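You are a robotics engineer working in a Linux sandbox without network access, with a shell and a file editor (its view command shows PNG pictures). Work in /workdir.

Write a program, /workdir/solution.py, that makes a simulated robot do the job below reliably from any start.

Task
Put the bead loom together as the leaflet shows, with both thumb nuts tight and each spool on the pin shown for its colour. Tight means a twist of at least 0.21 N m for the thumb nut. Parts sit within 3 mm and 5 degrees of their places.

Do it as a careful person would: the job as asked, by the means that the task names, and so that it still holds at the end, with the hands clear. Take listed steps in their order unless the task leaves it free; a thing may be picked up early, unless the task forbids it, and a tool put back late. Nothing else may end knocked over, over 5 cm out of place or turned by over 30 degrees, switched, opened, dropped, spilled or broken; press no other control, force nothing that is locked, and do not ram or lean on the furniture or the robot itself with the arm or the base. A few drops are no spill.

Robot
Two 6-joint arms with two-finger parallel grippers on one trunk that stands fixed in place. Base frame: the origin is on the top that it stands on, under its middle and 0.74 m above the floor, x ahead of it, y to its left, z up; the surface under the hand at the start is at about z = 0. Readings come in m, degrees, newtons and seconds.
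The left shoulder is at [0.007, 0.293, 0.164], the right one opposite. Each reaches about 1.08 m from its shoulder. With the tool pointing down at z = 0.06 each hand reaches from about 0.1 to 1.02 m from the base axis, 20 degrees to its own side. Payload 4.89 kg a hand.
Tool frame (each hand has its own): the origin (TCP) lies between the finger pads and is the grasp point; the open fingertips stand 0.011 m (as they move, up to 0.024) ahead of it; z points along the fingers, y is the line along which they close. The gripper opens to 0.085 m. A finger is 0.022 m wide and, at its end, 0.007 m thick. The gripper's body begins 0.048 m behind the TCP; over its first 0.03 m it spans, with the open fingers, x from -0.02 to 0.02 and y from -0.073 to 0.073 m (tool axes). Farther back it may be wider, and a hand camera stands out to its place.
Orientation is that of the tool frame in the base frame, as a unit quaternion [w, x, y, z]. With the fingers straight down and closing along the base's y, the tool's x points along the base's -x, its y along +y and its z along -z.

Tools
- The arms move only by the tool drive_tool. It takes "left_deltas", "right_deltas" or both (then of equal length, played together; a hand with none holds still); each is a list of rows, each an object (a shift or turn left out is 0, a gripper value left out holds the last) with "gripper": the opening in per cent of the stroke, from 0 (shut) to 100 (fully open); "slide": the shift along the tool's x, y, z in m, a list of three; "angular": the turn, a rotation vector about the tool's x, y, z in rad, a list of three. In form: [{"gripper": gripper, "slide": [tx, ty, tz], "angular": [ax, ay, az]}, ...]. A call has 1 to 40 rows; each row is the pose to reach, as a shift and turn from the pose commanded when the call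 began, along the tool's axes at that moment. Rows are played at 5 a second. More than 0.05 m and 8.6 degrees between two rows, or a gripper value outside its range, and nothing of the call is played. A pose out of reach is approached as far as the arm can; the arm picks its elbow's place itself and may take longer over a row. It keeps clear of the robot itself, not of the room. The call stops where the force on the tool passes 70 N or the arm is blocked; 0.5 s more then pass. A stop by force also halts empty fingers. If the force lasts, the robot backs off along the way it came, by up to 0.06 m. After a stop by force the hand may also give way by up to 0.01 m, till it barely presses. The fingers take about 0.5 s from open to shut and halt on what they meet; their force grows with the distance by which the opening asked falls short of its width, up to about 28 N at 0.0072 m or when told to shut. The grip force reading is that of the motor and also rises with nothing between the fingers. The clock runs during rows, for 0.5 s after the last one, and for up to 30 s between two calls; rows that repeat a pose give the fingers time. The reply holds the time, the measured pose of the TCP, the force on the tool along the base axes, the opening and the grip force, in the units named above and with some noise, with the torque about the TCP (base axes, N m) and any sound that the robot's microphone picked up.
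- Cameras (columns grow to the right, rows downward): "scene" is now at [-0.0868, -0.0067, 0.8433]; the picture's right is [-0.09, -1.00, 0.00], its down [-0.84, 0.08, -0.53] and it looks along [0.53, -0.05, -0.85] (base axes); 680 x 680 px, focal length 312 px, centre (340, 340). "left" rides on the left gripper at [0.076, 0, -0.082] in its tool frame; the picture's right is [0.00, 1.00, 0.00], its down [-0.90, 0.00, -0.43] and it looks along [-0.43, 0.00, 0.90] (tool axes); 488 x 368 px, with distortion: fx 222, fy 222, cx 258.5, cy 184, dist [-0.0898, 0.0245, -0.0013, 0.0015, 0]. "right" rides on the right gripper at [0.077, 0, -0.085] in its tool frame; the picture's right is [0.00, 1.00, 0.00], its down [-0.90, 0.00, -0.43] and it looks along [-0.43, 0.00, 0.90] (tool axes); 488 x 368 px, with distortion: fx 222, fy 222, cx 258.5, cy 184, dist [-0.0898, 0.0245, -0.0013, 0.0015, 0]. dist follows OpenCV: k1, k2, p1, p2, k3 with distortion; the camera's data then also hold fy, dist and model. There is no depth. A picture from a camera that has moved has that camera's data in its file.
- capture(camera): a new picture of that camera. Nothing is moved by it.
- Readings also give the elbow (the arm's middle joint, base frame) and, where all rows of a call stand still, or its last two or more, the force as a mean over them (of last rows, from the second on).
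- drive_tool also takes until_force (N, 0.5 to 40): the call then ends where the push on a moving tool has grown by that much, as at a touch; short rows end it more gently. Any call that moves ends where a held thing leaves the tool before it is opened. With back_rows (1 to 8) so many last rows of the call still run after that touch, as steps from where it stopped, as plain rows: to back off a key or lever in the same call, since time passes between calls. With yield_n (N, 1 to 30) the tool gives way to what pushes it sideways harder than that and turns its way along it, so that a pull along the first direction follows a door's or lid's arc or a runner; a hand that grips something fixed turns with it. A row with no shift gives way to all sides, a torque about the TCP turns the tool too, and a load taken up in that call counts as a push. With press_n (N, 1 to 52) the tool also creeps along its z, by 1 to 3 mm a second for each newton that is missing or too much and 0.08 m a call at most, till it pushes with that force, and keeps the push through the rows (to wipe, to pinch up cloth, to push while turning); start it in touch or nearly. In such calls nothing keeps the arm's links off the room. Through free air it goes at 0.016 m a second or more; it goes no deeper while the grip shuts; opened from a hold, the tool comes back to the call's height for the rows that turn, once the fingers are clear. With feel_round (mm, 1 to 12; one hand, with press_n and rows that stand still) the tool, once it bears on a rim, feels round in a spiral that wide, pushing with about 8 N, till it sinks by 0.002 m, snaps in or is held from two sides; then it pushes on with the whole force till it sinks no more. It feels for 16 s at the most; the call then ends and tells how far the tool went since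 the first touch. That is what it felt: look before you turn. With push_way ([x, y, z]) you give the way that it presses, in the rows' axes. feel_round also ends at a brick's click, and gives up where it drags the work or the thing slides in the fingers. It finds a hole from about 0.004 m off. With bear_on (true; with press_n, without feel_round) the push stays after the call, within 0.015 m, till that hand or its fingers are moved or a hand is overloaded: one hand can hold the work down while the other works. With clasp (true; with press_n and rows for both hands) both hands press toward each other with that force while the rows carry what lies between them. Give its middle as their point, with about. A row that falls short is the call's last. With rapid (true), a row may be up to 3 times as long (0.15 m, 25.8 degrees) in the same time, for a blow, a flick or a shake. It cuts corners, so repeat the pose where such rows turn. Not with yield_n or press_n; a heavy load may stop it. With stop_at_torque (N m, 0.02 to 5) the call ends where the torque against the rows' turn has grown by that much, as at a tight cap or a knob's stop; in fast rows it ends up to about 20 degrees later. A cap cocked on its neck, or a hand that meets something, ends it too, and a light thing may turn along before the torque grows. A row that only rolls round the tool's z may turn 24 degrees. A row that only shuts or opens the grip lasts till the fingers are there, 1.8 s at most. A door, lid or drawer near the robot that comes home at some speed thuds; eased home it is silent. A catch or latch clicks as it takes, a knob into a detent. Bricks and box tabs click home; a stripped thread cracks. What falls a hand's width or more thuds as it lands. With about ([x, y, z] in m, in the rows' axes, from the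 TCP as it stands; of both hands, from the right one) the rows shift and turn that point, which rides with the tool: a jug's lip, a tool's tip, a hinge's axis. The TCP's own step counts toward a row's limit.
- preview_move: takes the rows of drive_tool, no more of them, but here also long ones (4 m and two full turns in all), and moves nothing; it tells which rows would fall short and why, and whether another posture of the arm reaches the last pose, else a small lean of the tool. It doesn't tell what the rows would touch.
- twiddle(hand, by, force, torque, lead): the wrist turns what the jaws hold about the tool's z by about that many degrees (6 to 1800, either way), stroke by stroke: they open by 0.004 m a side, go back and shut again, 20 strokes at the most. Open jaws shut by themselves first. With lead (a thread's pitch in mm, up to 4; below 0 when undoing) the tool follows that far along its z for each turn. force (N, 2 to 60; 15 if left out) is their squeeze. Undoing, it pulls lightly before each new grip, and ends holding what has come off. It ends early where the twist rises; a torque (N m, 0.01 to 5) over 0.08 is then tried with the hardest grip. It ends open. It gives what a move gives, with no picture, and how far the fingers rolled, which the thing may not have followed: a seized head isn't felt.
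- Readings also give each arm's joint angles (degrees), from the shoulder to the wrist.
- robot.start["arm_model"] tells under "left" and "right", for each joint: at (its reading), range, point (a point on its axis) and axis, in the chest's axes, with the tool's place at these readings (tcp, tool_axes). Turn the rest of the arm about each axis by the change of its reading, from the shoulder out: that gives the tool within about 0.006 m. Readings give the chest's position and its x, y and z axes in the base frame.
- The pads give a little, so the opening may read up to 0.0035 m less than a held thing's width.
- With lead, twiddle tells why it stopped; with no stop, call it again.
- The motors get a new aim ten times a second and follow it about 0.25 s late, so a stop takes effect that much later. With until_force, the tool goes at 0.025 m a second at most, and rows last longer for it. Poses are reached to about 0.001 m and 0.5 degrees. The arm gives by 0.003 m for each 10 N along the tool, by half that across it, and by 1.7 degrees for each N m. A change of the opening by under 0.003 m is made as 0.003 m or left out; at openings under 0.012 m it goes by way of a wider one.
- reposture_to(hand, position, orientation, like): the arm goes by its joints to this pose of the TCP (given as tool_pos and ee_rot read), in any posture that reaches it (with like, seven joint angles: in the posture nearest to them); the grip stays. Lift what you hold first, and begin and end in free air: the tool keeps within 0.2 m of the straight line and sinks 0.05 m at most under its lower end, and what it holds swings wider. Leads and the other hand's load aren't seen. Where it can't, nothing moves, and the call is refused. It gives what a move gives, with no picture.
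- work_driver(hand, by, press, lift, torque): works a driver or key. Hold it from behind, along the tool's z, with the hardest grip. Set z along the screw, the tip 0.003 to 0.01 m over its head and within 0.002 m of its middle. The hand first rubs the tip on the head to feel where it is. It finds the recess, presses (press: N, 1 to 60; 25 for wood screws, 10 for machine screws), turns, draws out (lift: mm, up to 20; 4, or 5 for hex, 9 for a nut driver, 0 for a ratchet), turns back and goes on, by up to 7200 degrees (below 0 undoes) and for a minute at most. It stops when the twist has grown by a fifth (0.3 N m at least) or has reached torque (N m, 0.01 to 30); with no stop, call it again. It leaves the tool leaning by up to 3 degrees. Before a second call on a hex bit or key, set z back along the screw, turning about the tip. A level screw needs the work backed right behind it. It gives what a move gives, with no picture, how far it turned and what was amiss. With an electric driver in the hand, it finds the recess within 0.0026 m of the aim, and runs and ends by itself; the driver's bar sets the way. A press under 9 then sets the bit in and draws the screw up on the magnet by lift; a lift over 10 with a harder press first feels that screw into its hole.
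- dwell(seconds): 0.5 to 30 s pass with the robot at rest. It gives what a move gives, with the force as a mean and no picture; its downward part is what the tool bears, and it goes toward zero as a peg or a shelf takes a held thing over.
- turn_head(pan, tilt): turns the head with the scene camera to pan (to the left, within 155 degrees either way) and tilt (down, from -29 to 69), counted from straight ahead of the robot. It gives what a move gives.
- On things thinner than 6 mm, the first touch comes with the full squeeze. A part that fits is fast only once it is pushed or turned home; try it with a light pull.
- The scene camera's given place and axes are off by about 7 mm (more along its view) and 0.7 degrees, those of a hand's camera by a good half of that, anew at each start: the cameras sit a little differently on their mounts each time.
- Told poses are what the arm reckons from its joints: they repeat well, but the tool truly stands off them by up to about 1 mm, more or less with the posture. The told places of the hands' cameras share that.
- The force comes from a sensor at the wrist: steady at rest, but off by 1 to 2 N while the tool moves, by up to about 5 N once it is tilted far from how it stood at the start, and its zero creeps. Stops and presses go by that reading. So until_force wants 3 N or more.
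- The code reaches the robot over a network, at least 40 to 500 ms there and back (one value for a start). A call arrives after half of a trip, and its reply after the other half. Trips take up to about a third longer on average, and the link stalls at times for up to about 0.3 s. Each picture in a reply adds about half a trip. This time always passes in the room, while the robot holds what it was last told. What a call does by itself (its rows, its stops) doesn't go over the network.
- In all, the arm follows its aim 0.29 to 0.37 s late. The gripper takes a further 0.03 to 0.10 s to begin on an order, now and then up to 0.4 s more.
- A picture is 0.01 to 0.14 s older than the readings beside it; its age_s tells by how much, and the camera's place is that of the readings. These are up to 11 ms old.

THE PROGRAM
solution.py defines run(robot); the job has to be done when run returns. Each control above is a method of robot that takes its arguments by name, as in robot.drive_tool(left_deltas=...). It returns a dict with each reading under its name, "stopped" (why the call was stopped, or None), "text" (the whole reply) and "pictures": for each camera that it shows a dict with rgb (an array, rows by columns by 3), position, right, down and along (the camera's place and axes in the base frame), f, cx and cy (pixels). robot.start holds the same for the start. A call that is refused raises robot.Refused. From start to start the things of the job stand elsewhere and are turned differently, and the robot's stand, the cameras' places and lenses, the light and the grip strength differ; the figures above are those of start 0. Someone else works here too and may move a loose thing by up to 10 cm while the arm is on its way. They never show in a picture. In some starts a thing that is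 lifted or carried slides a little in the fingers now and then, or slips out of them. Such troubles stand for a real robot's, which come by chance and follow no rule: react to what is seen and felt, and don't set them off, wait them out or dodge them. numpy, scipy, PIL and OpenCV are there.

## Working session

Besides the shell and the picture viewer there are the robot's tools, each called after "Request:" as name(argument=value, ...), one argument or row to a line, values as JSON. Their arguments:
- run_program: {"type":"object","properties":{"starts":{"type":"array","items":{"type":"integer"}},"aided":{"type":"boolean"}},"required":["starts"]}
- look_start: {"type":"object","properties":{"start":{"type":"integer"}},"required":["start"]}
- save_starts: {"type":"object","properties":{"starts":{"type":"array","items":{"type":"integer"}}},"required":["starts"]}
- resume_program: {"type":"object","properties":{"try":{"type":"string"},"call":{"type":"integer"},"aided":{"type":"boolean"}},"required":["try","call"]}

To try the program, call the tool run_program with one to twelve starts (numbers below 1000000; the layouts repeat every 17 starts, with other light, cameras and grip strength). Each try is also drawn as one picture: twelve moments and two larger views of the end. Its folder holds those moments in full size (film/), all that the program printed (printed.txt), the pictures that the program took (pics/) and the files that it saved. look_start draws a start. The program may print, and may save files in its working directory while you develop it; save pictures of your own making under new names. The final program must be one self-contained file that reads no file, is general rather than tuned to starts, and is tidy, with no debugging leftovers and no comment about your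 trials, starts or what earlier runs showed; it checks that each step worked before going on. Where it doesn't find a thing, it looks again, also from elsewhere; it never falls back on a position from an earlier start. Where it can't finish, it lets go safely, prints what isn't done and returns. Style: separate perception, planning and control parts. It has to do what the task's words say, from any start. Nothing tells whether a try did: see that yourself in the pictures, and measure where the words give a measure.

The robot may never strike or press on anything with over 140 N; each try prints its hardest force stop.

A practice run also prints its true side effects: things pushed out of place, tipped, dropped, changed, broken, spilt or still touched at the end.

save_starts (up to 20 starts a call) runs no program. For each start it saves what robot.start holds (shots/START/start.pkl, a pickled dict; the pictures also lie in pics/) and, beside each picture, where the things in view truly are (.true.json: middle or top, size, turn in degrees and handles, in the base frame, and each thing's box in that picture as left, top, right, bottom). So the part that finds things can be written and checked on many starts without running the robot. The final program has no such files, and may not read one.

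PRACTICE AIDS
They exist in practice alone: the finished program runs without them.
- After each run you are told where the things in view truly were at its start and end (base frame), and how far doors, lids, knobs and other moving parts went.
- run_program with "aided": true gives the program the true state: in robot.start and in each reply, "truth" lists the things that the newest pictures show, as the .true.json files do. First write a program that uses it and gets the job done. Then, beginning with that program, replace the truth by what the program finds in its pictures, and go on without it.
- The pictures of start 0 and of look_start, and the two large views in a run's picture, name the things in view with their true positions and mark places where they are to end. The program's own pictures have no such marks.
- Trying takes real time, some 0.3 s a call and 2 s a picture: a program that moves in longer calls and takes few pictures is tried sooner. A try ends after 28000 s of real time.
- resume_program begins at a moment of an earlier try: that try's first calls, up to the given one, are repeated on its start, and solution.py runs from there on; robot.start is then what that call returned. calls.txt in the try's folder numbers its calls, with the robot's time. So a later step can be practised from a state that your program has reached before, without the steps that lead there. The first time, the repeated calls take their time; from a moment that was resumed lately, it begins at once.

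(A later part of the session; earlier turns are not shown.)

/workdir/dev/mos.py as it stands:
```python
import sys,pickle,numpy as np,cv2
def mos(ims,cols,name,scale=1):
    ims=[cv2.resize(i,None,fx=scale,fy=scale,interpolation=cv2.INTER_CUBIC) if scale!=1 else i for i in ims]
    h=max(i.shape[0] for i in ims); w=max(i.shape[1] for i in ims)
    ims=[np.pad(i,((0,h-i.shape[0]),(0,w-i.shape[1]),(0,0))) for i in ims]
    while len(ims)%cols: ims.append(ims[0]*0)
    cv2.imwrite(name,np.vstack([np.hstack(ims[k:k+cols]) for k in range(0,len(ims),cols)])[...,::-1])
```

```bash
cd /workdir && cat src/d_search.py
```

```text
# ======================================================================================================
# Perception: searching the pictures for things
# ======================================================================================================

CELL = 4 * MM
CHART = np.stack(np.meshgrid(np.arange(0.0, 0.68, CELL), np.arange(-0.64, 0.64, CELL), indexing="ij"), -1)
KIT = ("frame", "frame", "red", "blue", "dish", "roller", "roller", "comb", "comb", "nut", "nut")
# The telltale material of each kind of part, the size of its patch, and how many such patches are worth a closer look.
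MARKS = {"frame": ("walnut", 0.085, 3), "nut": ("black", 0.028, 4), "roller": ("black", 0.022, 8), "comb": ("brass", 0.05, 4),
         "red": ("red", 0.03, 3), "blue": ("blue", 0.03, 4), "dish": ("china", 0.045, 4)}
SPOOL_DRAWINGS = ((-0.05, 0.134), (-0.095, 0.052))
LYING = spread((8, 8, 0.1), (0.05, 0.05, 4))
SETTLING = spread((5, 5, 3), (12, 12, 10))
NUDGED = spread((2, 2, 0.2), (0.05, 0.05, 1))
PLAY = spread((0.7, 0.7, 0.3), (0.2, 0.2, 1))
GRIPPED = spread((1, 0.4, 1.2), (0.4, 1.5, 0.4))

Fit = namedtuple("Fit", "share count doubt body")


def from_shoulders(points):
    return np.hypot(points[..., 0] - 0.06, np.abs(points[..., 1]) - 0.42)


def in_work_area(points):
    x, y = points[..., 0], np.abs(points[..., 1])
    return (x > 0.05) & (x < 0.6) & (y < 0.58) & (from_shoulders(points) > 0.09) & (np.hypot(x, y) > 0.11)


def relief(bodies):
    """The height of what lies uppermost in each cell of the chart, with rims and thin things left out."""
    sky = np.array([0.3, 0.0, 30.0])
    rays = unit(np.dstack([CHART, np.zeros(CHART.shape[:2])]).reshape(-1, 3) - sky)
    heights = sky[2] + cast(sky, rays, [body for body in bodies if body.kind != "leaflet"])[0] * rays[:, 2]
    return cv2.erode(np.maximum(heights, 0).reshape(CHART.shape[:2]), np.ones((3, 3)))


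def cell_of(points):
    index = np.clip(np.round((points[..., :2] - CHART[0, 0]) / CELL), 0, np.subtract(CHART.shape[:2], 1)).astype(int)
    return index[..., 0], index[..., 1]


class Survey:
    """A view at half size, beside what it should show if only the known bodies were there."""

    def __init__(self, view, known):
        height, width = view.image.shape[:2]
        self.view, self.size = view, (height // 2, width // 2)
        self.rays = view.rays(np.stack(np.meshgrid(np.arange(0.5, width, 2), np.arange(0.5, height, 2)), -1))
        self.tints = tint(cv2.resize(view.image, self.size[::-1], interpolation=cv2.INTER_AREA))
        self.range, self.material = np.full(self.size, 99.0, np.float32), np.zeros(self.size, np.uint8)
        self.add(list(known) + view.blockers)
        self.inside = in_work_area(view.pose[:3, 3] + self.range[..., None] * self.rays.reshape(*self.size, 3))

    def add(self, bodies):
        reach, material, _ = (a.reshape(self.size) for a in cast(self.view.pose[:3, 3], self.rays, bodies))
        self.material, self.range = np.where(reach < self.range, material, self.material), np.minimum(reach, self.range)

    def shows(self, *names):
        """Where one of these materials is expected, give or take a pixel."""
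        return cv2.dilate(np.isin(self.material, [MATERIALS.index(n) for n in names]).astype(np.uint8), np.ones((3, 3))) > 0

    def likelihoods(self):
        """The log-likelihood of each material, with the colour cast and the shadows taken out."""
        off = self.tints - TINTS[self.material]
        ground = self.inside & (self.material <= MATERIALS.index("pine"))
        colour_cast = np.median(off[ground], 0) if ground.any() else np.zeros(3, np.float32)
        off -= colour_cast
        plain = (ground & (np.linalg.norm(off[..., 1:], axis=2) < 0.25)).astype(np.float32)
        around = cv2.GaussianBlur(off[..., 0] * plain, (0, 0), 12) / (cv2.GaussianBlur(plain, (0, 0), 12) + 1e-4)
        light = np.clip(128 + 100 * np.where(plain > 0, off[..., 0], around), 0, 255).astype(np.uint8)
        even = self.tints - colour_cast
        even[..., 0] -= (cv2.medianBlur(light, 35) - 128.0) / 100

        def likelihood(mean, scatter):
            return -5.5 * np.log1p(np.sum(((even - np.float32(mean)) / np.float32(scatter)) ** 2, -1) / 8) - np.log(np.prod(scatter))

        return np.stack([np.max([likelihood(*look) for look in {LOOKS[name], GLOSSY_LOOKS[name]}], 0) for name in MATERIALS], -1)

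    def evidence(self):
        """For each pixel and material, from -1 to 1, whether that material explains it better than the known bodies do."""
        expected = np.stack([self.shows(name) for name in MATERIALS], -1)
        gain = np.tanh((self.likelihoods - np.where(expected, self.likelihoods, -99).max(-1, keepdims=True)) / 4)
        return gain * ~self.shows("robot", "paper")[..., None]

    def cells(self, points):
        """The pixels that show the points, as an index, and whether each point is in plain sight."""
        pixels = self.view.project(points)
        column, row = np.moveaxis(np.clip((pixels + 0.5) / 2, 0, np.array(self.size[::-1]) - 1).astype(int), -1, 0)
        unhidden = np.linalg.norm(points - self.view.pose[:3, 3], axis=-1) < self.range[row, column] + 8 * MM
        return (row, column), self.view.contains(pixels, 1) & unhidden


def chart(surveys, images, height):
    """The mean of the images as seen from above, on a level at that height; not-a-number pixels are left out."""
    total, count = np.zeros(CHART.shape[:2], np.float32), np.full(CHART.shape[:2], 0.5, np.float32)
    for survey, image in zip(surveys, images):
        index, seen = survey.cells(np.dstack([CHART, np.full(CHART.shape[:2], height)]))
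        seen &= np.isfinite(image[index])
        total, count = total + np.where(seen, image[index], 0), count + seen
    return (total / count).astype(np.float32)


def best_rectangle(values, size, yaws, allowed):
    """The flat pose at which a rectangle's rim best parts high values inside it from low ones outside."""
    half = int(np.hypot(*size) / 2 / CELL) + 6
    offsets = np.stack(np.meshgrid(*[np.arange(-half, half + 1) * CELL] * 2, indexing="ij"), -1)
    best = -np.inf, None
    for yaw in yaws:
        beyond = np.max(np.abs(offsets @ turn(Z, yaw)[:2, :2]) - np.divide(size, 2), -1)
        inner, outer = (beyond < 0) & (beyond > -0.02), (beyond > 0) & (beyond < 0.012)
        scores = cv2.filter2D(values, -1, inner / inner.sum() - outer / outer.sum(), borderType=cv2.BORDER_CONSTANT)
        index = np.unravel_index(np.argmax(np.where(allowed, scores, -np.inf)), scores.shape)
        best = max(best, (scores[index], flat_pose(*CHART[index], 0, yaw)), key=lambda entry: entry[0])
    return best[1]


def colourfulness(survey):
    """From -1 for the grey table to 1 for wood."""
    warmth = survey.tints[..., 1] + survey.tints[..., 2]
    grey = np.percentile(warmth[survey.inside & (survey.material == 0)], 20)
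    return np.clip((warmth - grey - 0.2) / 0.12, -1, 1)


def find_boards(surveys):
    wood = chart(surveys, map(colourfulness, surveys), BOARD_TOP * MM)
    return [Body("board", best_rectangle(wood, (0.24, 0.22), range(45, 135, 3), side * CHART[..., 1] > 0.15), board_shape(side))
            for side in (1, -1)]


def find_bed(surveys, boards):
    """The bed's outline; which way round it lies is still open."""
    wood = chart(surveys, map(colourfulness, surveys), BED_TOP * MM)
    wood[relief(boards) > MM] = -0.5
    return Body("bed", best_rectangle(wood, (0.344, 0.12), range(0, 180, 3), in_work_area(CHART)))


def on_leaflet(across, up):
    """Points of the leaflet's printed face: across from its middle towards the viewer's right, and up from its foot."""
    across, up = np.broadcast_arrays(across, up)
    return np.stack([0.5 * up, -across, 6.5 * MM + 0.865 * up], -1)


def find_leaflet(surveys):
    """The leaflet, by its white margin along the foot and up both sides."""
    along, up = np.linspace(-0.2, 0.2, 16), np.linspace(0.01, 0.12, 16)
    inside = np.array([on_leaflet(along, 0.004), on_leaflet(-0.205, up), on_leaflet(0.205, up)])
    outside = np.array([on_leaflet(along, -0.007), on_leaflet(-0.217, up), on_leaflet(0.217, up)])
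    shifts = np.stack(np.meshgrid(np.arange(0.3, 0.62, CELL), np.arange(-0.2, 0.2, 1.5 * CELL), [0.0]), -1).reshape(-1, 1, 1, 3)
    best = -np.inf, None
    for yaw in range(-6, 7, 2):
        total, count = 0.0, 4.0
        for survey in surveys:
            if survey.view.contains(survey.view.project(np.array([0.45, 0.0, 0.0]))):
                (inner, inner_seen), (outer, outer_seen) = (survey.cells(carry(turn(Z, yaw), p) + shifts) for p in (inside, outside))
                step = np.tanh((survey.tints[..., 0][inner] - survey.tints[..., 0][outer]) / 0.06)
                step = np.where(colourfulness(survey)[inner] < 0.9, step, np.minimum(step, 0))
                total, count = total + np.sum(step * inner_seen * outer_seen, 2), count + np.sum(inner_seen & outer_seen, 2)
        scores = (total / count) @ (2, 1, 1)
        best = max(best, (scores.max(), flat_pose(*shifts[scores.argmax(), 0, 0], yaw)), key=lambda entry: entry[0])
    return Body("leaflet", best[1])


def read_spool_order(views, leaflet):
    """The spools' colours from left to right, with the dish in front, as the leaflet draws them; None if unclear."""
    vote = 0.0
    for view, (across, up) in itertools.product(views, SPOOL_DRAWINGS):
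        grid = np.meshgrid(across + np.arange(-0.03, 0.03, MM), up + np.arange(-0.012, 0.012, MM))
        points = carry(leaflet.pose, on_leaflet(*grid))
        eye, pixels = view.pose[:3, 3], view.project(points)
        if view.contains(pixels).all() and np.all(cast(eye, unit(points[::4, ::4].reshape(-1, 3) - eye), view.blockers)[2] < 0):
            redness = cv2.blur(tint(sample(view.image, pixels))[..., 2], (5, 5))
            if np.ptp(redness) > 0.6:
                vote += np.sign(grid[0].flat[redness.argmin()] - grid[0].flat[redness.argmax()])
    return None if abs(vote) < 2 else ("red", "blue") if vote > 0 else ("blue", "red")


def turn_bed_right(views, bed, others):
    """Of the two ways round, keeps the one whose ring the pictures show."""
    def shown(pose):
        outlines = [Outline(view, Body("ring", pose), [bed.moved(pose), *others]) for view in views]
        for outline in outlines:
            outline.search(2.5)
        return support(outlines)[0]
    bed.pose = max((bed.pose, bed.pose @ turn(Z, 180)), key=shown)


def facing_points(body, eye):
    """Points spread evenly over the side of a body that faces the eye, their materials, and the area each stands for."""
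    size = body.shape.bounds[1] - body.shape.bounds[0]
    spacing = np.sqrt(size @ np.roll(size, 1) / 200)
    ahead = unit(body.middle - eye)
    across = unit(np.cross(ahead, (0.6, 0.8, 0.0)))
    steps = np.arange(-body.radius, body.radius, spacing)
    targets = body.middle + steps[:, None, None] * across + steps[:, None] * np.cross(ahead, across)
    rays = unit(targets.reshape(-1, 3) - eye)
    reach, material, owner = cast(eye, rays, [body])
    return (eye + reach[:, None] * rays)[owner == 0], material[owner == 0], spacing ** 2


def weigh(body, shifts, surveys, evidence):
    """For each shift of a body, the evidence summed over its visible area in all views; and the sum of its magnitude."""
    total, area = np.zeros(len(shifts)), np.zeros(len(shifts))
    for survey, gains in zip(surveys, evidence):
        if survey.view.contains(survey.view.project(body.middle), -25):
            points, material, share = facing_points(body, survey.view.pose[:3, 3])
            index, seen = survey.cells(points + shifts[:, None])
            votes = share * gains[(*index, material)] * seen
            total, area = total + votes.sum(1), area + np.abs(votes).sum(1)
    return total, area


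def likely_places(kind, surveys, evidence, ground):
    """Places at which a blob of the kind's telltale material stands out, the clearest first."""
    name, size, count = MARKS[kind]
    material = MATERIALS.index(name)
    marks = [np.maximum(gains[..., material], 0) * np.exp((survey.likelihoods[..., material] - survey.likelihoods.max(-1)) / 3)
             for survey, gains in zip(surveys, evidence)]
    values = np.maximum(*(chart(surveys, marks, ground + height) for height in (0.006, 0.022)))
    values = cv2.GaussianBlur(values, (0, 0), size / 4 / CELL) - cv2.GaussianBlur(values, (0, 0), size / 1.5 / CELL)
    values *= in_work_area(CHART)
    places, least = [], max(0.01, 0.2 * values.max())
    while len(places) < count and values.max() > least:
        places.append(CHART[np.unravel_index(np.argmax(values), values.shape)])
        values[np.linalg.norm(CHART - places[-1], axis=2) < size] = 0
    return places


def resting(kind, orientation, place, ground):
    """A body that lies turned like this on a level, with its middle over the place."""
    body = Body(kind, orientation)
    return body.moved(shift(*(place[:2] - body.middle[:2]), ground - body.bottom) @ orientation)


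def guess_near(kind, place, way, surveys, evidence, ground):
    """The body near the place that lies this way and best explains the evidence, with its score."""
    steps = np.arange(-6, 7) * (Body(kind, np.eye(4)).radius / 9 if kind != "roller" else 2 * MM)
    grid = np.stack(np.meshgrid(steps, steps), -1).reshape(-1, 2)
    options = []
    for yaw in np.arange(0, way.yaw_span or 1, 8 if kind in ("roller", "comb") else 20):
        orientation = turn(Z, yaw) @ way.turn
        centre = place + (0.052 * orientation[:2, 1] if kind == "roller" else 0)
        body = resting(kind, orientation, centre, 0.0)
        skin = carry(body.pose, body.shape.skin[::5])
        shifts = np.c_[grid, np.max(ground[cell_of(skin[:, :2] + grid[:, None])] - skin[:, 2], 1).clip(0)]
        totals, _ = weigh(body, shifts, surveys, evidence)
        options.append((totals.max() * (1 - way.doubt), body.moved(shift(*shifts[totals.argmax()]) @ body.pose), way))
    return max(options, key=lambda option: option[0])


def about_middle(body, rotation):
    return body.moved(shift(*body.middle) @ rotation @ shift(*-body.middle) @ body.pose)


def levelled(body, known):
    """The body in the nearest of its ways to lie, on what is under it; None if that is not close."""
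    poses = body.pose @ np.array(SYMMETRIES[body.kind])
    up = max((pose[:3, :3] @ way.turn[2, :3] for pose in poses for way in RESTS[body.kind]), key=lambda way_up: way_up[2])
    level = about_middle(body, rest(up, 0, 0).turn)
    drop = cast(body.middle, -Z[None], known)[0][0] - (level.middle[2] - level.bottom)
    return level.moved(raised(level.pose, -drop)) if abs(drop) < 0.005 else None


def rim_contrasts(dish, views, known):
    """For each view that shows the upper face of a dish, how much brighter it is at the rim than farther in."""
    face = dish.pose @ shift(0, 0, 0.02 * (dish.pose[2, 2] > 0))
    spokes = carry(face, np.array([[spin[:3, 0] * radius * MM for radius in (23, 22, 21, 18.5, 17)] for spin in spins(Z, 15)]))
    contrasts = []
    for view in views:
        eye, pixels = view.pose[:3, 3], view.project(spokes)
        unhidden = cast(eye, unit(spokes[:, 1] - eye), known + view.blockers)[0] > np.linalg.norm(spokes[:, 1] - eye, axis=1)
        brightness = tint(sample(view.image, pixels))[view.contains(pixels).all(1) & unhidden, :, 0]
        if len(brightness) > 10:
            contrasts.append(np.median(brightness[:, :3].max(1) - brightness[:, 3:].mean(1)))
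    return contrasts


def unlikeliness(body, known):
    """A charge for a pose in which a body hangs in the air or sinks into the table."""
    afloat = min([body.bottom] + [body.gap(other, 0.02) for other in known])
    return 15 * max(afloat - 3 * MM, 0) + (body.bottom < -3 * MM)


def settle(body, views, known, reaches=(6, 4, 2.5, 1.5)):
    """Fits a loose body as lying level; or as leaning or turned over, if that is clearly better. Returns the support."""
    known = [other for other in known if other is not body]

    def fitted(trial, widths, doubt, wider=()):
        fit(views, [loosened(trial, widths)], known, reaches=wider + reaches)
        return Fit(*support(fit(views, [loosened(trial, widths)], known, reaches=reaches[-3:])), doubt, trial)

    def overturned(option):
        return about_middle(option.body, turn(option.body.pose[:3, 0], 180))

    def either_way_up(option):
        if body.kind != "nut":
            return option
        twin = fitted(overturned(option), PLAY, option.doubt)
        return twin if (twin.share - 0.35) * twin.count > 1.15 * (option.share - 0.35) * option.count + 5 else option

    margin = 0.05 + 0.2 / max(1, sum(view.contains(view.project(body.middle)) for view in views))
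    level = levelled(body, known)
    options = [either_way_up(fitted(level, LYING, 0.0))] if level else []
    if level is None or np.linalg.norm(difference(body.pose, level.pose) / spread(0.5, 0.5)) > 1:
        options.append(fitted(body.moved(body.pose), LYING, margin / 2))
    flat = max(options, key=lambda option: option.share)
    for wider in [(), (14, 11, 9, 7)][:1 + (flat.share < 0.6 and body.kind == "frame")]:
        options.append(fitted(body.moved(flat.body.pose), SETTLING, flat.doubt + margin, wider))
    best = max(options, key=lambda option: option.share - option.doubt - unlikeliness(option.body, known))
    if level is None or best is not options[0]:
        best = either_way_up(best)
    over = overturned(best)
    if body.kind == "dish" and abs(over.pose[2, 2]) > 0.7:
        contrasts = rim_contrasts(over, views, known)
        if max(contrasts, default=0) > 0.07 if over.pose[2, 2] > 0 else len(contrasts) > 1 and max(contrasts) < 0.035:
            best = fitted(over, PLAY, 0.0)
    body.pose = best.body.pose
    return best.share, best.count


def find_part(kind, surveys, known):
    """The part of that kind which best explains what the known bodies leave unexplained; None if there is none."""
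    evidence, views = [survey.evidence() for survey in surveys], [survey.view for survey in surveys]
    ground, floor = relief(known), relief([body for body in known if body.kind in ("bed", "board")])
    places = likely_places(kind, surveys, evidence, ground)
    best_merit, best = 0.0, None
    for ways in (RESTS[kind][:1], RESTS[kind][1:]):
        guesses = [guess_near(kind, place, way, surveys, evidence, ground) for place in places for way in ways]
        tried = []
        for score, body, way in sorted(guesses, key=lambda guess: -guess[0]):
            if score <= 0 or len(tried) == 5 or any(way is w and np.linalg.norm(body.middle - m) < 0.01 for m, w in tried):
                continue
            tried.append((body.middle, way))
            share, count = settle(body, views, known)
            (total,), (weight,) = weigh(body, np.zeros((1, 3)), surveys, evidence)
            merit = (share - way.doubt) * count / (count + 20)
            buried = body.middle[2] < floor[cell_of(body.middle)] or any(b.kind == "leaflet" and body.gap(b, MM) < -4 * MM for b in known)
            if total > 0.2 * weight and merit > max(best_merit, 0.42) and not buried:
                best_merit, best = merit, body
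            if best_merit > 0.78:
                break
        if best_merit > 0.66:
            break
    return best


def locate_held(body, view, tool, known):
    """Finds out whether a part has slid down the pads that hold it, or turned between them. Returns whether it fits.

    One picture tells less about a small part than the grip does, so its pose is only changed for a clear reason.
    """
    pads, downward = tool @ shift(0, 0, 0.012), unit(tool[2, 1] * tool[:3, 1] - Z)

    def refined(trial, doubt):
        share, count = support(fit([view], [loosened(trial, GRIPPED, pads)], known, reaches=(4, 2.5, 1.5, 1.5)))
        return share - doubt, count, trial

    share, count, best = max((refined(body.moved(shift(*(slip * downward)) @ body.pose), 0.07 * (slip > 0))
                              for slip in (0, 0.003, 0.006, 0.009)), key=lambda option: option[0])
    slip = (best.middle - body.middle) @ downward
    pose = best.pose if count > 200 else shift(*(slip * downward * (slip > 0.002))) @ body.pose
    if share < 0.5:
        turned = body.moved(body.pose)
        fit([view], [loosened(turned, spread((6, 0.4, 6), (0.4, 12, 0.4)), pads)], known, reaches=(20, 14, 9, 6, 4))
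        other_share, other_count, _ = refined(turned, 0.0)
        if other_share * other_count / (other_count + 15) > 0.62:
            share, pose = other_share, turned.pose
    body.pose = pose
    return share > 0.22 or count < 60


def glance(body, views, known, reach=3):
    """The support for a body where it is believed to be, give or take a little."""
    trial = body.moved(body.pose)
    others = [b for b in known if b is not body]
    return support(fit(views, [loosened(trial, spread((2, 2, 1), 1))], others, reaches=(2 * reach, reach, 1.5)))


class Scene:
    """What is known to be where."""

    def __init__(self, views, mounts):
        surveys = [Survey(view, []) for view in views]
        self.boards, self.leaflet, self.parts = find_boards(surveys), find_leaflet(surveys), []
        self.bed = find_bed(surveys, self.boards)
        fit(views, [loosened(b, LYING) for b in (*self.boards, self.bed)], self.visible, mounts, reaches=(12, 10, 6, 4))
        turn_bed_right(views, self.bed, self.boards)
        fit(views, [loosened(self.leaflet, spread((10, 20, 0.1), (0.05, 0.05, 3)))], self.visible, reaches=(10, 6, 4))
        outlines = fit(views, [loosened(b, LYING) for b in self.visible], (), mounts, reaches=(4, 2.5, 1.5, 1.5))
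        spool_order = read_spool_order(views, self.leaflet)
        self.sure = spool_order is not None and support([o for o in outlines if o.body is self.bed])[0] > 0.45
        self.steps = leaflet_steps(self.bed, spool_order or ())
        self.seats = [seat for step in self.steps for seat in step]

    @property
    def visible(self):
        return [self.bed, *self.boards, self.leaflet, *self.parts]

    @property
    def missing(self):
        kinds = list(KIT)
        for part in self.parts:
            kinds.remove(part.kind)
        return kinds

    def loose(self, kind):
        return [part for part in self.parts if part.kind == kind and all(seat.part is not part for seat in self.seats)]

    def search(self, views):
        """Looks for all parts whose place is unknown."""
        surveys = [Survey(view, self.visible) for view in views] if self.missing else []
        for kind in self.missing:
            part = find_part(kind, surveys, self.visible)
            if part:
                self.parts.append(part)
                for survey in surveys:
                    survey.add([part])

    def reseat(self):
        """Lets the seated parts go along with the bed."""
        for seat in self.seats:
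            if seat.part:
                seat.part.pose = seat.pose

    def refit_loom(self, views, others=(), reaches=(6, 4, 2.5, 1.5, 1.5)):
        """Refits the bed with its frames as one. Returns whether they are still about where they were."""
        self.reseat()
        members = [self.bed] + [frame.part for frame in self.steps[0] if frame.part]
        loom, known = joined(members), [body for body in (*self.visible, *others) if body not in members]
        share, count = support(fit(views, [loosened(loom, NUDGED)], known, reaches=reaches))
        if share < 0.4 and count > 30:
            return False
        self.bed.pose = loom.pose
        self.reseat()
        return True

    def track(self, views, seat, others=()):
        """Refits the loom, and then the frame that bears the seat. Returns whether they are there."""
        there = self.refit_loom(views, others)
        if there and seat.host.kind == "frame":
            fit(views, [loosened(seat.host.part, PLAY)], [*self.visible, *others], reaches=(2.5, 1.5, 1.5))
        return there

    def confirm(self, part, views):
        """Refits a loose part, and lets the last view have the last word. Returns whether the part is there."""
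        trial, others = part.moved(part.pose), [body for body in self.visible if body is not part]
        share, count = settle(trial, views, others, reaches=(10, 6, 3, 1.5))
        if count < 30:
            return True
        last = trial.moved(trial.pose)
        last_share, last_count = support(fit(views[-1:], [loosened(last, PLAY)], others, reaches=(2, 1.5)))
        edge_on = part.kind == "comb" and part.pose[2, 2] > 0.8
        there = share > 0.45 and (last_share > 0.28 or last_count < 30 or edge_on)
        if there:
            part.pose = (last if last_share > 0.28 else trial).pose
        return there

    def sits(self, part, seat, views, least=0.45):
        """Whether the views show the part in the seat, with at least that support; None if they hardly show the place."""
        trial = part.moved(seat.pose)
        share, count = settle(trial, views, [body for body in self.visible if body is not part], reaches=(5, 3, 2, 1.5))
        return bool(share > least and seat.holds(trial)) if count > 40 else None

    def refind_bed(self, views):
        """Follows the bed if it has been pushed a little, and searches for it if it has gone farther."""
        if self.refit_loom(views) or self.refit_loom(views, reaches=(20, 14, 9, 6, 4, 2.5, 1.5)):
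            return
        bed = find_bed([Survey(view, [self.leaflet]) for view in views], self.boards)
        fit(views, [loosened(bed, LYING)], self.boards, reaches=(12, 10, 6, 4))
        if bed.pose[:3, 0] @ self.bed.pose[:3, 0] < 0:
            bed.pose = bed.pose @ turn(Z, 180)
        before, self.bed.pose = self.bed.pose, bed.pose
        if not self.refit_loom(views):
            self.bed.pose = before
            self.reseat()

    def fill_seats(self, views):
        """Finds out which of the parts that count as loose are in fact seated."""
        for seat in self.seats:
            if seat.part is None and seat.host.part:
                near = [part for part in self.loose(seat.kind) if np.linalg.norm(seat.offset(part)) < 0.02]
                seat.part = next((part for part in near if self.sits(part, seat, views)), None)
        self.reseat()

    def revise(self, views, place=None):
        """Checks the seats, forgets the loose parts that the views show to be gone, and searches for what is missing.

        If the views are aimed at a place, what is believed to lie there is searched for afresh in any case.
        """
        if not views:
            return
        self.refind_bed(views)
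        for seat in self.seats:
            fastened = seat.tight or any(other.part for other in self.seats if other.host is seat)
            if seat.part and not fastened and self.sits(seat.part, seat, views, 0.3) is False:
                seat.part = None
        self.fill_seats(views)
        fit(views, [loosened(board, NUDGED) for board in self.boards], self.visible)
        glances = [(part, *glance(part, views, self.visible)) for kind in RESTS for part in self.loose(kind)]
        doubted = [(part, share * (count > 30)) for part, share, count in glances
                   if count > 60 and share < 0.58 or place is not None and np.linalg.norm((part.middle - place)[:2]) < 0.012]
        for part, _ in doubted:
            self.parts.remove(part)
        self.search(views)
        for part, share in doubted:
            if share > 0.42 and part.kind in self.missing:
                self.parts.append(part)
        self.fill_seats(views)
```

```bash
cd /workdir && cat dev/trace.py; cat dev/t16.py; cat dev/t30.py
```

```text
# ---------------------------------------------------------------- dev trace (never in the final file)
import pickle, time, traceback
np.set_printoptions(precision=2, suppress=True, linewidth=250)
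_LOG = open('trace.txt', 'w'); _S = dict(job=None, n=0, looks=[], truth=None, depth=0)
def _p(*a):
    j = _S['job']
    print('%3d %5.0f' % (_S['n'], j.link.readings['clock'] if j else 0), *a, file=_LOG, flush=True)
def _show(T): return "(%.1f,%.1f,%.1f y%.1f t%.1f)" % (*(T[:3, 3] * 1000), heading(T[:3, 0]), min(angle_between(T[:3, 2], Z), angle_between(T[:3, 2], -Z)))
def _d(a, b):
    d = difference(a, b); return '[%.2f %.2f %.2f|%.1f %.1f %.1f]' % (*(d[:3] * 1000), *np.degrees(d[3:]))
_call = Link.call
def _c(self, name, **k):
    _S['n'] += 1
    r = _call(self, name, **k)
    if name == 'capture': _S['truth'] = r.get('truth'); _S['pic'] = r['pictures'][k['camera']]
    if name == 'preview_move' and any('fall short' in x for x in r): _p('   PREVIEW', r['text'][:300].replace('\n', ' '))
    if 'feel_round' in k: _p('      FEEL', (r['stopped'] or '')[30:90], [l for l in r['text'].split('\n') if 'first touch' in l])
    if name == 'drive_tool':
        snd = [l for l in r['text'].split('\n') if 'sound' in l or 'heard' in l]
        if snd: _p('   SOUND', snd)
    return r
Link.call = _c
_play = Arm.play
def _pl(self, poses, opening=None, **o):
    r = _play(self, poses, opening, **o); e = (self.pose[:3, 3] - self.aim[:3, 3]) * 1000
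    _p('      play', self.side[0], len(poses), {k: v for k, v in o.items() if v}, _show(self.pose), 'e', e, 'F', np.array(self.reading('contact_force')), 'Tz %.2f' % self.reading('torque')[2], 'op %.1f' % (self.opening * 1000), (r[:14]+'..'+r[-60:]) if r else '')
    return r
Arm.play = _pl
_grip = Arm.grip
def _g(self, op):
    _grip(self, op); _p('      grip %.0f -> %.1f' % (op * 1000, self.opening * 1000), 'F', np.array(self.reading('contact_force')), self.reading('grasp_force'))
Arm.grip = _g
_look = Worker.look
def _l(self, arm):
    v = _look(self, arm); v.n = _S['n']
    _S['looks'].append(dict(n=v.n, side=arm.side, pic={k: x for k, x in _S['pic'].items() if k != 'rgb'}, tool=arm.pose, opening=arm.opening, mount=arm.mount.correction.copy(),
        blockers=[(b.kind, b.pose.copy()) for b in v.blockers[1:]], scene=[(b.kind, b.pose.copy()) for b in self.scene.visible] if self.scene else None,
        load=arm.load and (arm.load.kind, arm.load.pose.copy()), truth=_S['truth'], caller=traceback.extract_stack()[-2].name))
    pickle.dump(_S['looks'], open('looks.pkl', 'wb'))
    return v
Worker.look = _l
_NAMES = dict(frame='end frame', nut='thumb nut', roller='warp roller', comb='spring comb', red='thread spool', blue='thread spool', dish='bead dish', bed='loom bed')
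def _tr(b):
    ts = [t for t in _S['truth'] or [] if t['name'] == _NAMES.get(b.kind)]
    if not ts: return ''
    t = min(ts, key=lambda t: np.linalg.norm(t['centre'] - b.middle)); return 'TRUE-est %s yaw %s tilt %s' % (np.round((t['centre'] - b.middle) * 1000, 1), t['yaw'], t['tilt'])
_settle = settle
def settle(body, views, known, **k):
    b = body.pose.copy(); r = _settle(body, views, known, **k)
    if len(views) <= 2 or k: _p('   settle%d' % len(views), body.kind, '%.2f %d' % r, _d(b, body.pose), _show(body.pose), _tr(body))
    return r
_glance = glance
def glance(body, views, known, *a):
    r = _glance(body, views, known, *a)
    if r[0] < .6 and r[1] > 30: _p('   glance', body.kind, '%.2f %d' % r, _show(body.pose))
    return r
_find = find_part
def find_part(kind, surveys, known):
    b = _find(kind, surveys, known); _p('   find', kind, b and _show(b.pose), b and support([(o.search(2), o)[1] for o in (Outline(s.view, b, known) for s in surveys)])); return b
_sight = Worker.sight
def _s(self, arm, seat):
    l = arm.load.pose.copy()
    try: _sight(self, arm, seat)
    finally:
        v = View(_S['pic'], arm.mount, [arm.hand]); held = arm.held; o = Outline(v, held, self.scene.visible + [held]); o.search(1.5)
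        _p('   sight', held.kind, '%.2f/%d' % support([o]), 'load', _d(l, arm.load.pose), _tr(held))
_track = Scene.track
def _t(self, views, seat, others=()):
    b, h = self.bed.pose.copy(), seat.pose.copy(); r = _track(self, views, seat, others); K = self.visible + list(others)
    out = [(o.search(1.5), '%.2f/%d' % support([o]))[1] for o in (Outline(views[0], x, K) for x in [self.bed] + [f.part for f in self.steps[0] if f.part])]
    _p('   track', r, out, 'bed', _d(b, self.bed.pose), 'seat', _d(h, seat.pose), _tr(self.bed)); return r
Scene.track = _t
Worker.sight = _s
_plan = plan_transfer
def plan_transfer(space, part, seats, shunned):
    t = time.time(); r = _plan(space, part, seats, shunned)
    _p('  plan', part.kind, _show(part.pose), r and '-> %s cost %.1f g%.1f w%.0f take %s put %s op %.0f/%.0f' % (_show(r.seat.pose), r.cost, r.grasp.cost, r.grasp.width * 1000, _show(r.take.tool), _show(r.put.tool), r.take.opening * 1000, r.put.opening * 1000), '%.1fs' % (time.time() - t)); return r
_OFF = 0.0
_lower = Worker.lower
def _lo(self, arm, goal, depth):
    a = np.random.default_rng(_S['n']).uniform(0, 6.28); off = _OFF * MM * np.array([np.cos(a), np.sin(a), 0]) * (_S.get('lo') is not arm.load); _S['lo'] = arm.load
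    r = _lower(self, arm, shift(*off) @ goal, depth); _S['goal'] = goal
    _p('   lower', arm.load.kind, 'at', (arm.pose[:3, 3] - goal[:3, 3]) * 1000); return r
Worker.lower = _lo
_fr = Arm.press_down
def _f(self, force, rows, **o):
    z = self.pose[2, 3]; _fr(self, force, rows, **o); _p('   felt' if o else '   pressed', 'by %.1f' % ((z - self.pose[2, 3]) * 1000), 'F', np.array(self.reading('contact_force')), 'op %.1f' % (self.opening * 1000))
Arm.press_down = _f
_DROP, _FAST, _MODES = [], False, None
_fo = Arm.follow
def _fol(self, legs, opening=None):
    if self.load and self.load.kind in _DROP and len(legs) == 3 and len(legs[1]) > 5 and _S.get('may'):
        _S['may'] = False
        _DROP.remove(self.load.kind); k = int(len(legs[1]) * np.random.default_rng(_S['n'] + int(1e4 * self.pose[0, 3])).uniform(.1, 1)) + 1
        _fo(self, [legs[0], legs[1][:k]]); self.grip(self.opening + .012); self.grip_width = 0.0
        raise Mishap('DEV DROP ' + self.load.kind, self.pose[:3, 3])
    _fo(self, legs, opening)
Arm.follow = _fol
_put = Worker.put
def _pu(self, arm, hold, seat):
    _S['may'] = seat.host is not None and angle_between(hold.tool[:3, 2], -Z) < 32
    _p('  put', seat.name, 'lean %.0f' % angle_between(hold.tool[:3, 2], -Z), _show(hold.body.pose))
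    try: return _put(self, arm, hold, seat)
    finally: _S['may'] = False
Worker.put = _pu
_as = Job.assemble
def _a(self):
    if _MODES:
        kinds, drops = _MODES[int(1e4 * abs(self.link.robot.start['left_tool_pos'][0]) + 1e4 * abs(self.link.robot.start['right_tool_pos'][1])) % len(_MODES)]
        _DROP[:] = drops; _p('MODE', kinds)
        for seat in self.scene.seats: seat.tries = -12 if seat.kind in kinds else TRIES
    _as(self)
Job.assemble = _a
_so = Job.screw_on
def _sc(self, seat):
    if _FAST: seat.thread, seat.place = 0, raised(seat.place, seat.thread)
    else: _so(self, seat)
Job.screw_on = _sc
_mi = Mishap.__init__
def _m(self, what, place=None): _mi(self, what, place); _p('MISHAP', what[:200])
Mishap.__init__ = _m
def _wrap(cls, name):
    f = getattr(cls, name)
    def g(self, *a, **k):
        _p('##', name, *[x.name for x in a if isinstance(x, Seat)]); return f(self, *a, **k)
    setattr(cls, name, g)
for _n in ('fill', 'recover', 'review', 'spin_down', 'tighten', 'lay_aside', 'survey', 'stand_clear', 'check', 'hand_over', 'drag'): _wrap(Job, _n)
_ji = Job.__init__
def _j(self, robot): _ji(self, robot); _S['job'] = self
Job.__init__ = _j
_run = run
def run(robot):
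    try: _run(robot)
    except Exception as e: _p('CRASH', traceback.format_exc()); print('CRASH', repr(e)[:100])
    finally: _p('END')
# offline: plan all standard transfers of the given layouts
import sys; A=sys.argv[1:]; sys.argv=['x','0','0']; exec(open('/workdir/dev/t30.py').read())
for s in map(int,A):
    G,R,bed,LIM=setup(s); used=[]; out=[]
    for seat in [x for st in leaflet_steps(bed,('red','blue')) for x in st]:
        side=np.sign(seat.pose[1,3]-bed.pose[1,3]); p=max([g for g in G if g.kind==seat.kind and g not in used],key=lambda g:side*g.middle[1]); used.append(p)
        sp=space(1 if p.middle[1]>0 else -1,G+R,LIM).without(p); wo=sp.way_out([p])
        t=time.time(); ok,log=fetch(p,seat,G,R,LIM); t=time.time()-t; log=' + '.join(log)
        if not ok or '+' in log or 'NO' in log or t>8 or wo.any() or int(log.split(' c')[1].split()[0])>2: out.append('%s: %s %s%.0fs'%(seat.name,log,'aside %s '%(wo[:2]*1000).round() if wo.any() else '',t))
        seat.part=p; seat.tight=True; p.pose=seat.pose
    print(s,' | '.join(out),flush=True)
# offline: plan recovery from random dropped poses.  t30.py seed n [kinds]
exec(open('/workdir/dev/lib.py').read()); exec(open('/workdir/dev/data.py').read())
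ch={1:Chain(np.array([.06,.42,.164])),-1:Chain(np.array([.06,-.42,.164]))}
rng=np.random.default_rng(int(sys.argv[1])); kinds=sys.argv[3].split(',') if len(sys.argv)>3 else list(RESTS)
WAYS={'frame':[0,0,1,2,3,4],'nut':[int(c) for c in os.environ.get('NW','0134')],'roller':[0],'comb':[1],'red':[0,1],'blue':[0,1],'dish':[0,1]}
def setup(s):
    V,M,G=load_gt(s); bed=[g for g in G if g.kind=='bed'][0]
    for g in G:
        if g.kind in('bed','board','leaflet'): g.pose=flat_pose(*g.pose[:2,3],0,heading(g.pose[:3,0]))
        elif g.kind=='dish': g.pose=flat_pose(*g.pose[:2,3],.009)
    R=[Body('collar',shift(.06,y,0)) for y in (-.42,.42)]
    bs=sorted([g.pose[1,3] for g in G if g.kind=='board']); LIM=np.array([(-.15,min(bs[0]-.3,-.58),-1),(.58,max(bs[1]+.28,.58),.66)])
    return G,R,bed,LIM
def space(sg,G,LIM):
    park=hand_pose((.36,-.38*sg,.28)); return Space(ch[sg],G+[hand_at(park,.085)],ch[-sg].links(park),LIM)
def why(sp,start,goal,op,load=None):
    def gaps(pose):
        bs=[hand_at(pose,op)]+([load.moved(pose@load.pose)] if load else [])
        who=min(sp.things,key=lambda t:min(b.gap(t,.05) for b in bs)).kind
        return '%.0f%s/%.0f'%(1000*min(sp.room(b,.05) for b in bs),who[:2],1000*sp.elbow_room(pose,bs,.05))
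    a,b=sp.chain.posture(start),sp.chain.posture(goal); print('  post',a.round(2),b.round(2))
    for fl in (0,.14,.2,.28):
        ps=[sp.chain.pose(a+s*(b-a)) for s in np.linspace(0,1,7)]
        for p,s in zip(ps,np.linspace(0,1,7)): p[2,3]=max(fl,start[2,3]+s*(goal[2,3]-start[2,3]))
        print('  ',fl,[gaps(p) for p in ps])
def fetch(p,seat,G,R,LIM):
    log=[]
    for n in range(6):
        sg=1 if p.middle[1]>0 else -1
        so=stopovers(p,G); tr=h=None
        for goals in [[seat]]+so:
            opts=[]
            for a in (sg,-sg):
                if not opts or opts[0][0]>3:
                    sp=space(a,G+R,LIM); tr=plan_transfer(sp,p,goals,[])
                    if tr: opts.append((tr.cost+2*len(opts),a,sp,tr))
            if opts:
                _,a,sp,tr=min(opts,key=lambda o:o[0]); break
            if goals[0] is seat: continue
            for a in (sg,-sg):
                t=time.time(); sps=[space(a,G+R,LIM),space(-a,G+R,LIM)]; h=plan_handover(sps,p,goals,[])
                if h: break
            if h: break
        if not tr:
            if not h:
                dr=next((x for x in (plan_drag(space(a,G+R,LIM),p) for a in (sg,-sg)) if x),None)
                if dr:
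                    log.append('DRAG %s lean %.0f'%((dr[1][:2]*1000).round(),angle_between(dr[0][:3,2],-Z))); p.pose=shift(*dr[1])@p.pose
                    p.pose=raised(p.pose,min(0,float(relief([g for g in G if g is not p])[cell_of(p.middle)])-p.bottom)); continue
                sp=space(sg,G+R,LIM).without(p); bl=[k.kind for k in sp.things if k.kind not in('hand','leaflet') and p.gap(k,.06)<.06 and any(sp.without(k).best_hold(p,GRASPS[p.kind][n],LIFT,20) for n in itertools.islice(leaning_order(p),30))]
                return False,log+['NONE unless '+','.join(bl)]
            f,g=h; ld=[Body(p.kind,inverse(x.grasp.tool)) for x in h]; O=[x for x in G+R if x is not p]
            def sp2(a,T): return Space(ch[a],O+[hand_at(T,.085)],ch[-a].links(T),LIM)
            rs=[sps[0].without(p).route(raised(f.take.tool,LIFT),f.put.tool,(f.grasp.width,)*2,ld[0]),
                sp2(-a,f.put.tool).route(hand_pose((.36,-.38*a,.28)),withdrawn(g.take.tool,PARTING),(.085,g.take.opening)),
                sp2(a,g.take.tool).route(withdrawn(f.put.tool,PARTING),hand_pose((.36,.38*a,.28)),(f.put.opening,)*2),
                sps[1].without(p).route(g.take.tool,raised(g.put.tool,HOVER),(g.grasp.width,)*2,ld[1])]
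            if rs[3] is None and os.environ.get('WHY'): print('put at',(g.put.tool[:3,3]*1000).round()); why(sps[1].without(p),g.take.tool,raised(g.put.tool,HOVER),g.grasp.width,ld[1])
            log.append('HAND%s c%.0f w%.0f/%.0f %.0f/%.0f air %s %s %s %.0fs'%('L' if a>0 else 'R',f.cost,f.grasp.width*1000,g.grasp.width*1000,angle_between(f.take.tool[:3,2],-Z),angle_between(g.put.tool[:3,2],-Z),ch[a].posture(f.put.tool)[3:].round(),ch[-a].posture(g.take.tool)[3:].round(),''.join('x' if r is None else '.' for r in rs),time.time()-t))
            p.pose=g.seat.pose; continue
        r=sp.without(p).route(raised(tr.take.tool,LIFT),raised(tr.put.tool,tr.seat.depth+HOVER),(tr.grasp.width,)*2,Body(p.kind,inverse(tr.grasp.tool)))
        r2=sp.route(hand_pose((.36,.38*a,.28)),withdrawn(tr.take.tool,STANDOFF),(.085,tr.take.opening))
        if r is None and os.environ.get('WHY'): why(sp.without(p),raised(tr.take.tool,LIFT),raised(tr.put.tool,tr.seat.depth+HOVER),tr.grasp.width,Body(p.kind,inverse(tr.grasp.tool)))
        if r2 is None and os.environ.get('WHY'): why(sp,hand_pose((.36,.38*a,.28)),withdrawn(tr.take.tool,STANDOFF),.085)
        log.append('%s c%.0f w%.0f %.0f/%.0f%s%s%s'%('L' if a>0 else 'R',tr.cost,tr.grasp.width*1000,angle_between(tr.take.tool[:3,2],-Z),angle_between(tr.put.tool[:3,2],-Z),'' if tr.seat is seat else '>(%.0f,%.0f)t%.0f'%(*tr.seat.pose[:2,3]*1000,angle_between(tr.seat.pose[:3,2],Z)),' NOROUTE' if r is None else '',' NOAPPROACH' if r2 is None else ''))
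        p.pose=tr.seat.pose if tr.seat is seat or tr.seat.pose[2,2]>.5 else raised(tr.seat.pose,-.0035)
        if tr.seat is seat: return True,log
    return False,log
if __name__=='__main__':
  for it in range(int(sys.argv[2])):
    s=rng.choice([k for k in SURVEYS]); G,R,bed,LIM=setup(s); kind=rng.choice(kinds); steps=leaflet_steps(bed,('red','blue')); done=False
    order=[x for st in steps for x in (st if rng.random()<.5 else st[::-1])]; skip=rng.integers(2) if KIT.count(kind)==2 else 0; used=[]
    for seat in order:
        side=np.sign(seat.pose[1,3]-bed.pose[1,3]); p=max([g for g in G if g.kind==seat.kind and g not in used],key=lambda g:side*g.middle[1]); used.append(p)
        if seat.kind==kind:
            if not skip: break
            skip-=1
        seat.part=p; seat.tight=True; p.pose=seat.pose
    others=[g for g in G if g is not p]; ground=relief(others); w=rng.choice(WAYS[kind]); a,b=p.middle,seat.pose[:3,3]
    for _ in range(300):
        place=a+(b-a)*rng.uniform(0,1)+rng.normal(0,.025,3); q=resting(kind,turn(Z,rng.uniform(0,360))@RESTS[kind][w].turn,place,float(ground[cell_of(place)]))
        sk=carry(q.pose,q.shape.skin); low=sk[sk[:,2]<q.bottom+.001]
        if q.bottom<.029 and np.mean(np.abs(ground[cell_of(low)]-q.bottom)<.001)>.7 and min(q.moved(raised(q.pose,.001)).gap(o,.01) for o in others+R)>0: break
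    else: continue
    p.pose=q.pose; t=time.time(); ok,log=fetch(p,seat,G,R,LIM)
    print('ok  ' if ok else 'FAIL',s,kind,'w%d'%w,np.round(q.middle*1000).astype(int),'y%.0f'%heading(q.pose[:3,1]),' | '.join(log),'%.0fs'%(time.time()-t),flush=True)
```

```bash
cd /workdir && cat dev/lib.py | head -20; nproc; cat dev/tr.sh; cat dev/ov.sh; cat dev/all8.sh
```

```text
import sys,glob,pickle,json,time,os
sys.path.insert(0,'/workdir/dev')
from mos import mos
for f in sorted(glob.glob('/workdir/src/*.py')): exec(compile(open(f).read(),f,'exec'))
np.set_printoptions(precision=4,suppress=True,linewidth=200)
def qpose(p,q):
    T=shift(*p); T[:3,:3]=Rotation.from_quat([q[1],q[2],q[3],q[0]]).as_matrix(); return T
def overlay(view,outlines,S=3,crop=None,flip=True,gain=1.0):
    im=cv2.resize(np.clip(view.image*gain,0,255).astype(np.uint8),None,fx=S,fy=S,interpolation=cv2.INTER_CUBIC)
    allp=[]
    for o in outlines:
        if o.view is not view or not len(o.points): continue
        px=view.project(carry(o.body.pose,o.points)); allp.append(px); m=o.misses()
        for p,q,e in zip(px,o.quality,m):
            cv2.circle(im,tuple(np.round(((p+.5)*S-.5)*8).astype(int)),8,(0,255,0) if q>.4 and abs(e)<1.3 else (255,0,255),-1,cv2.LINE_AA,3)
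    if crop and allp:
        a=np.concatenate(allp); c=(a.max(0)+a.min(0))/2*S
        x0=int(np.clip(c[0]-crop[0]/2,0,im.shape[1]-crop[0])); y0=int(np.clip(c[1]-crop[1]/2,0,im.shape[0]-crop[1]))
        im=im[y0:y0+crop[1],x0:x0+crop[0]]
    elif crop: im=im[:crop[1],:crop[0]]
2
#!/bin/bash
# tr.sh run_start [from call] [to call] : condensed trace
awk -v a=${2:-0} -v b=${3:-99999} '($1+0>=a && $1+0<=b) || $1 !~ /^[0-9]+$/' /workdir/runs/$1/trace.txt | grep -v -e "  play " -e " find " -e "  grip " | sed -e 's/TRUE-est/T/; s/  */ /g' | cut -c1-${W:-190}
#!/bin/bash
for r in "$@"; do echo == $r; grep -e MISHAP -e CRASH -e SOUND -e FEEL -e "## fill" -e "## hand" -e "## drag" -e "## survey" -e "## lay" -e PREVIEW runs/$r/trace.txt | sed 's/  */ /g; s/the commanded pose.*//; s/^ //' | cut -c1-130 | awk '{k=$3" "$4" "$5" "$6" "$7; if ($4=="fill") {if (k!=f) printf "%s[%s %s %s] ", nl, $1, $5, $6; f=k; nl=""} else {if (k!=p) printf "\n   %s", $0; nl="\n"; p=k}} END {print ""}'; done
(python3 /tmp/t8.py 0 1 2 3 4 5 6 7 > /tmp/o1.txt 2>&1 &  python3 /tmp/t8.py 8 9 10 11 12 14 15 16 > /tmp/o2.txt 2>&1; wait); cat /tmp/o1.txt /tmp/o2.txt | awk '/total/{t=t" "$3; next} /none|Error|File/{print; next} {split($3,a,"/"); if (a[1]>2.0 || a[2]>4 || a[3]>3 || a[3]<-3) print} END{print t}'
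```

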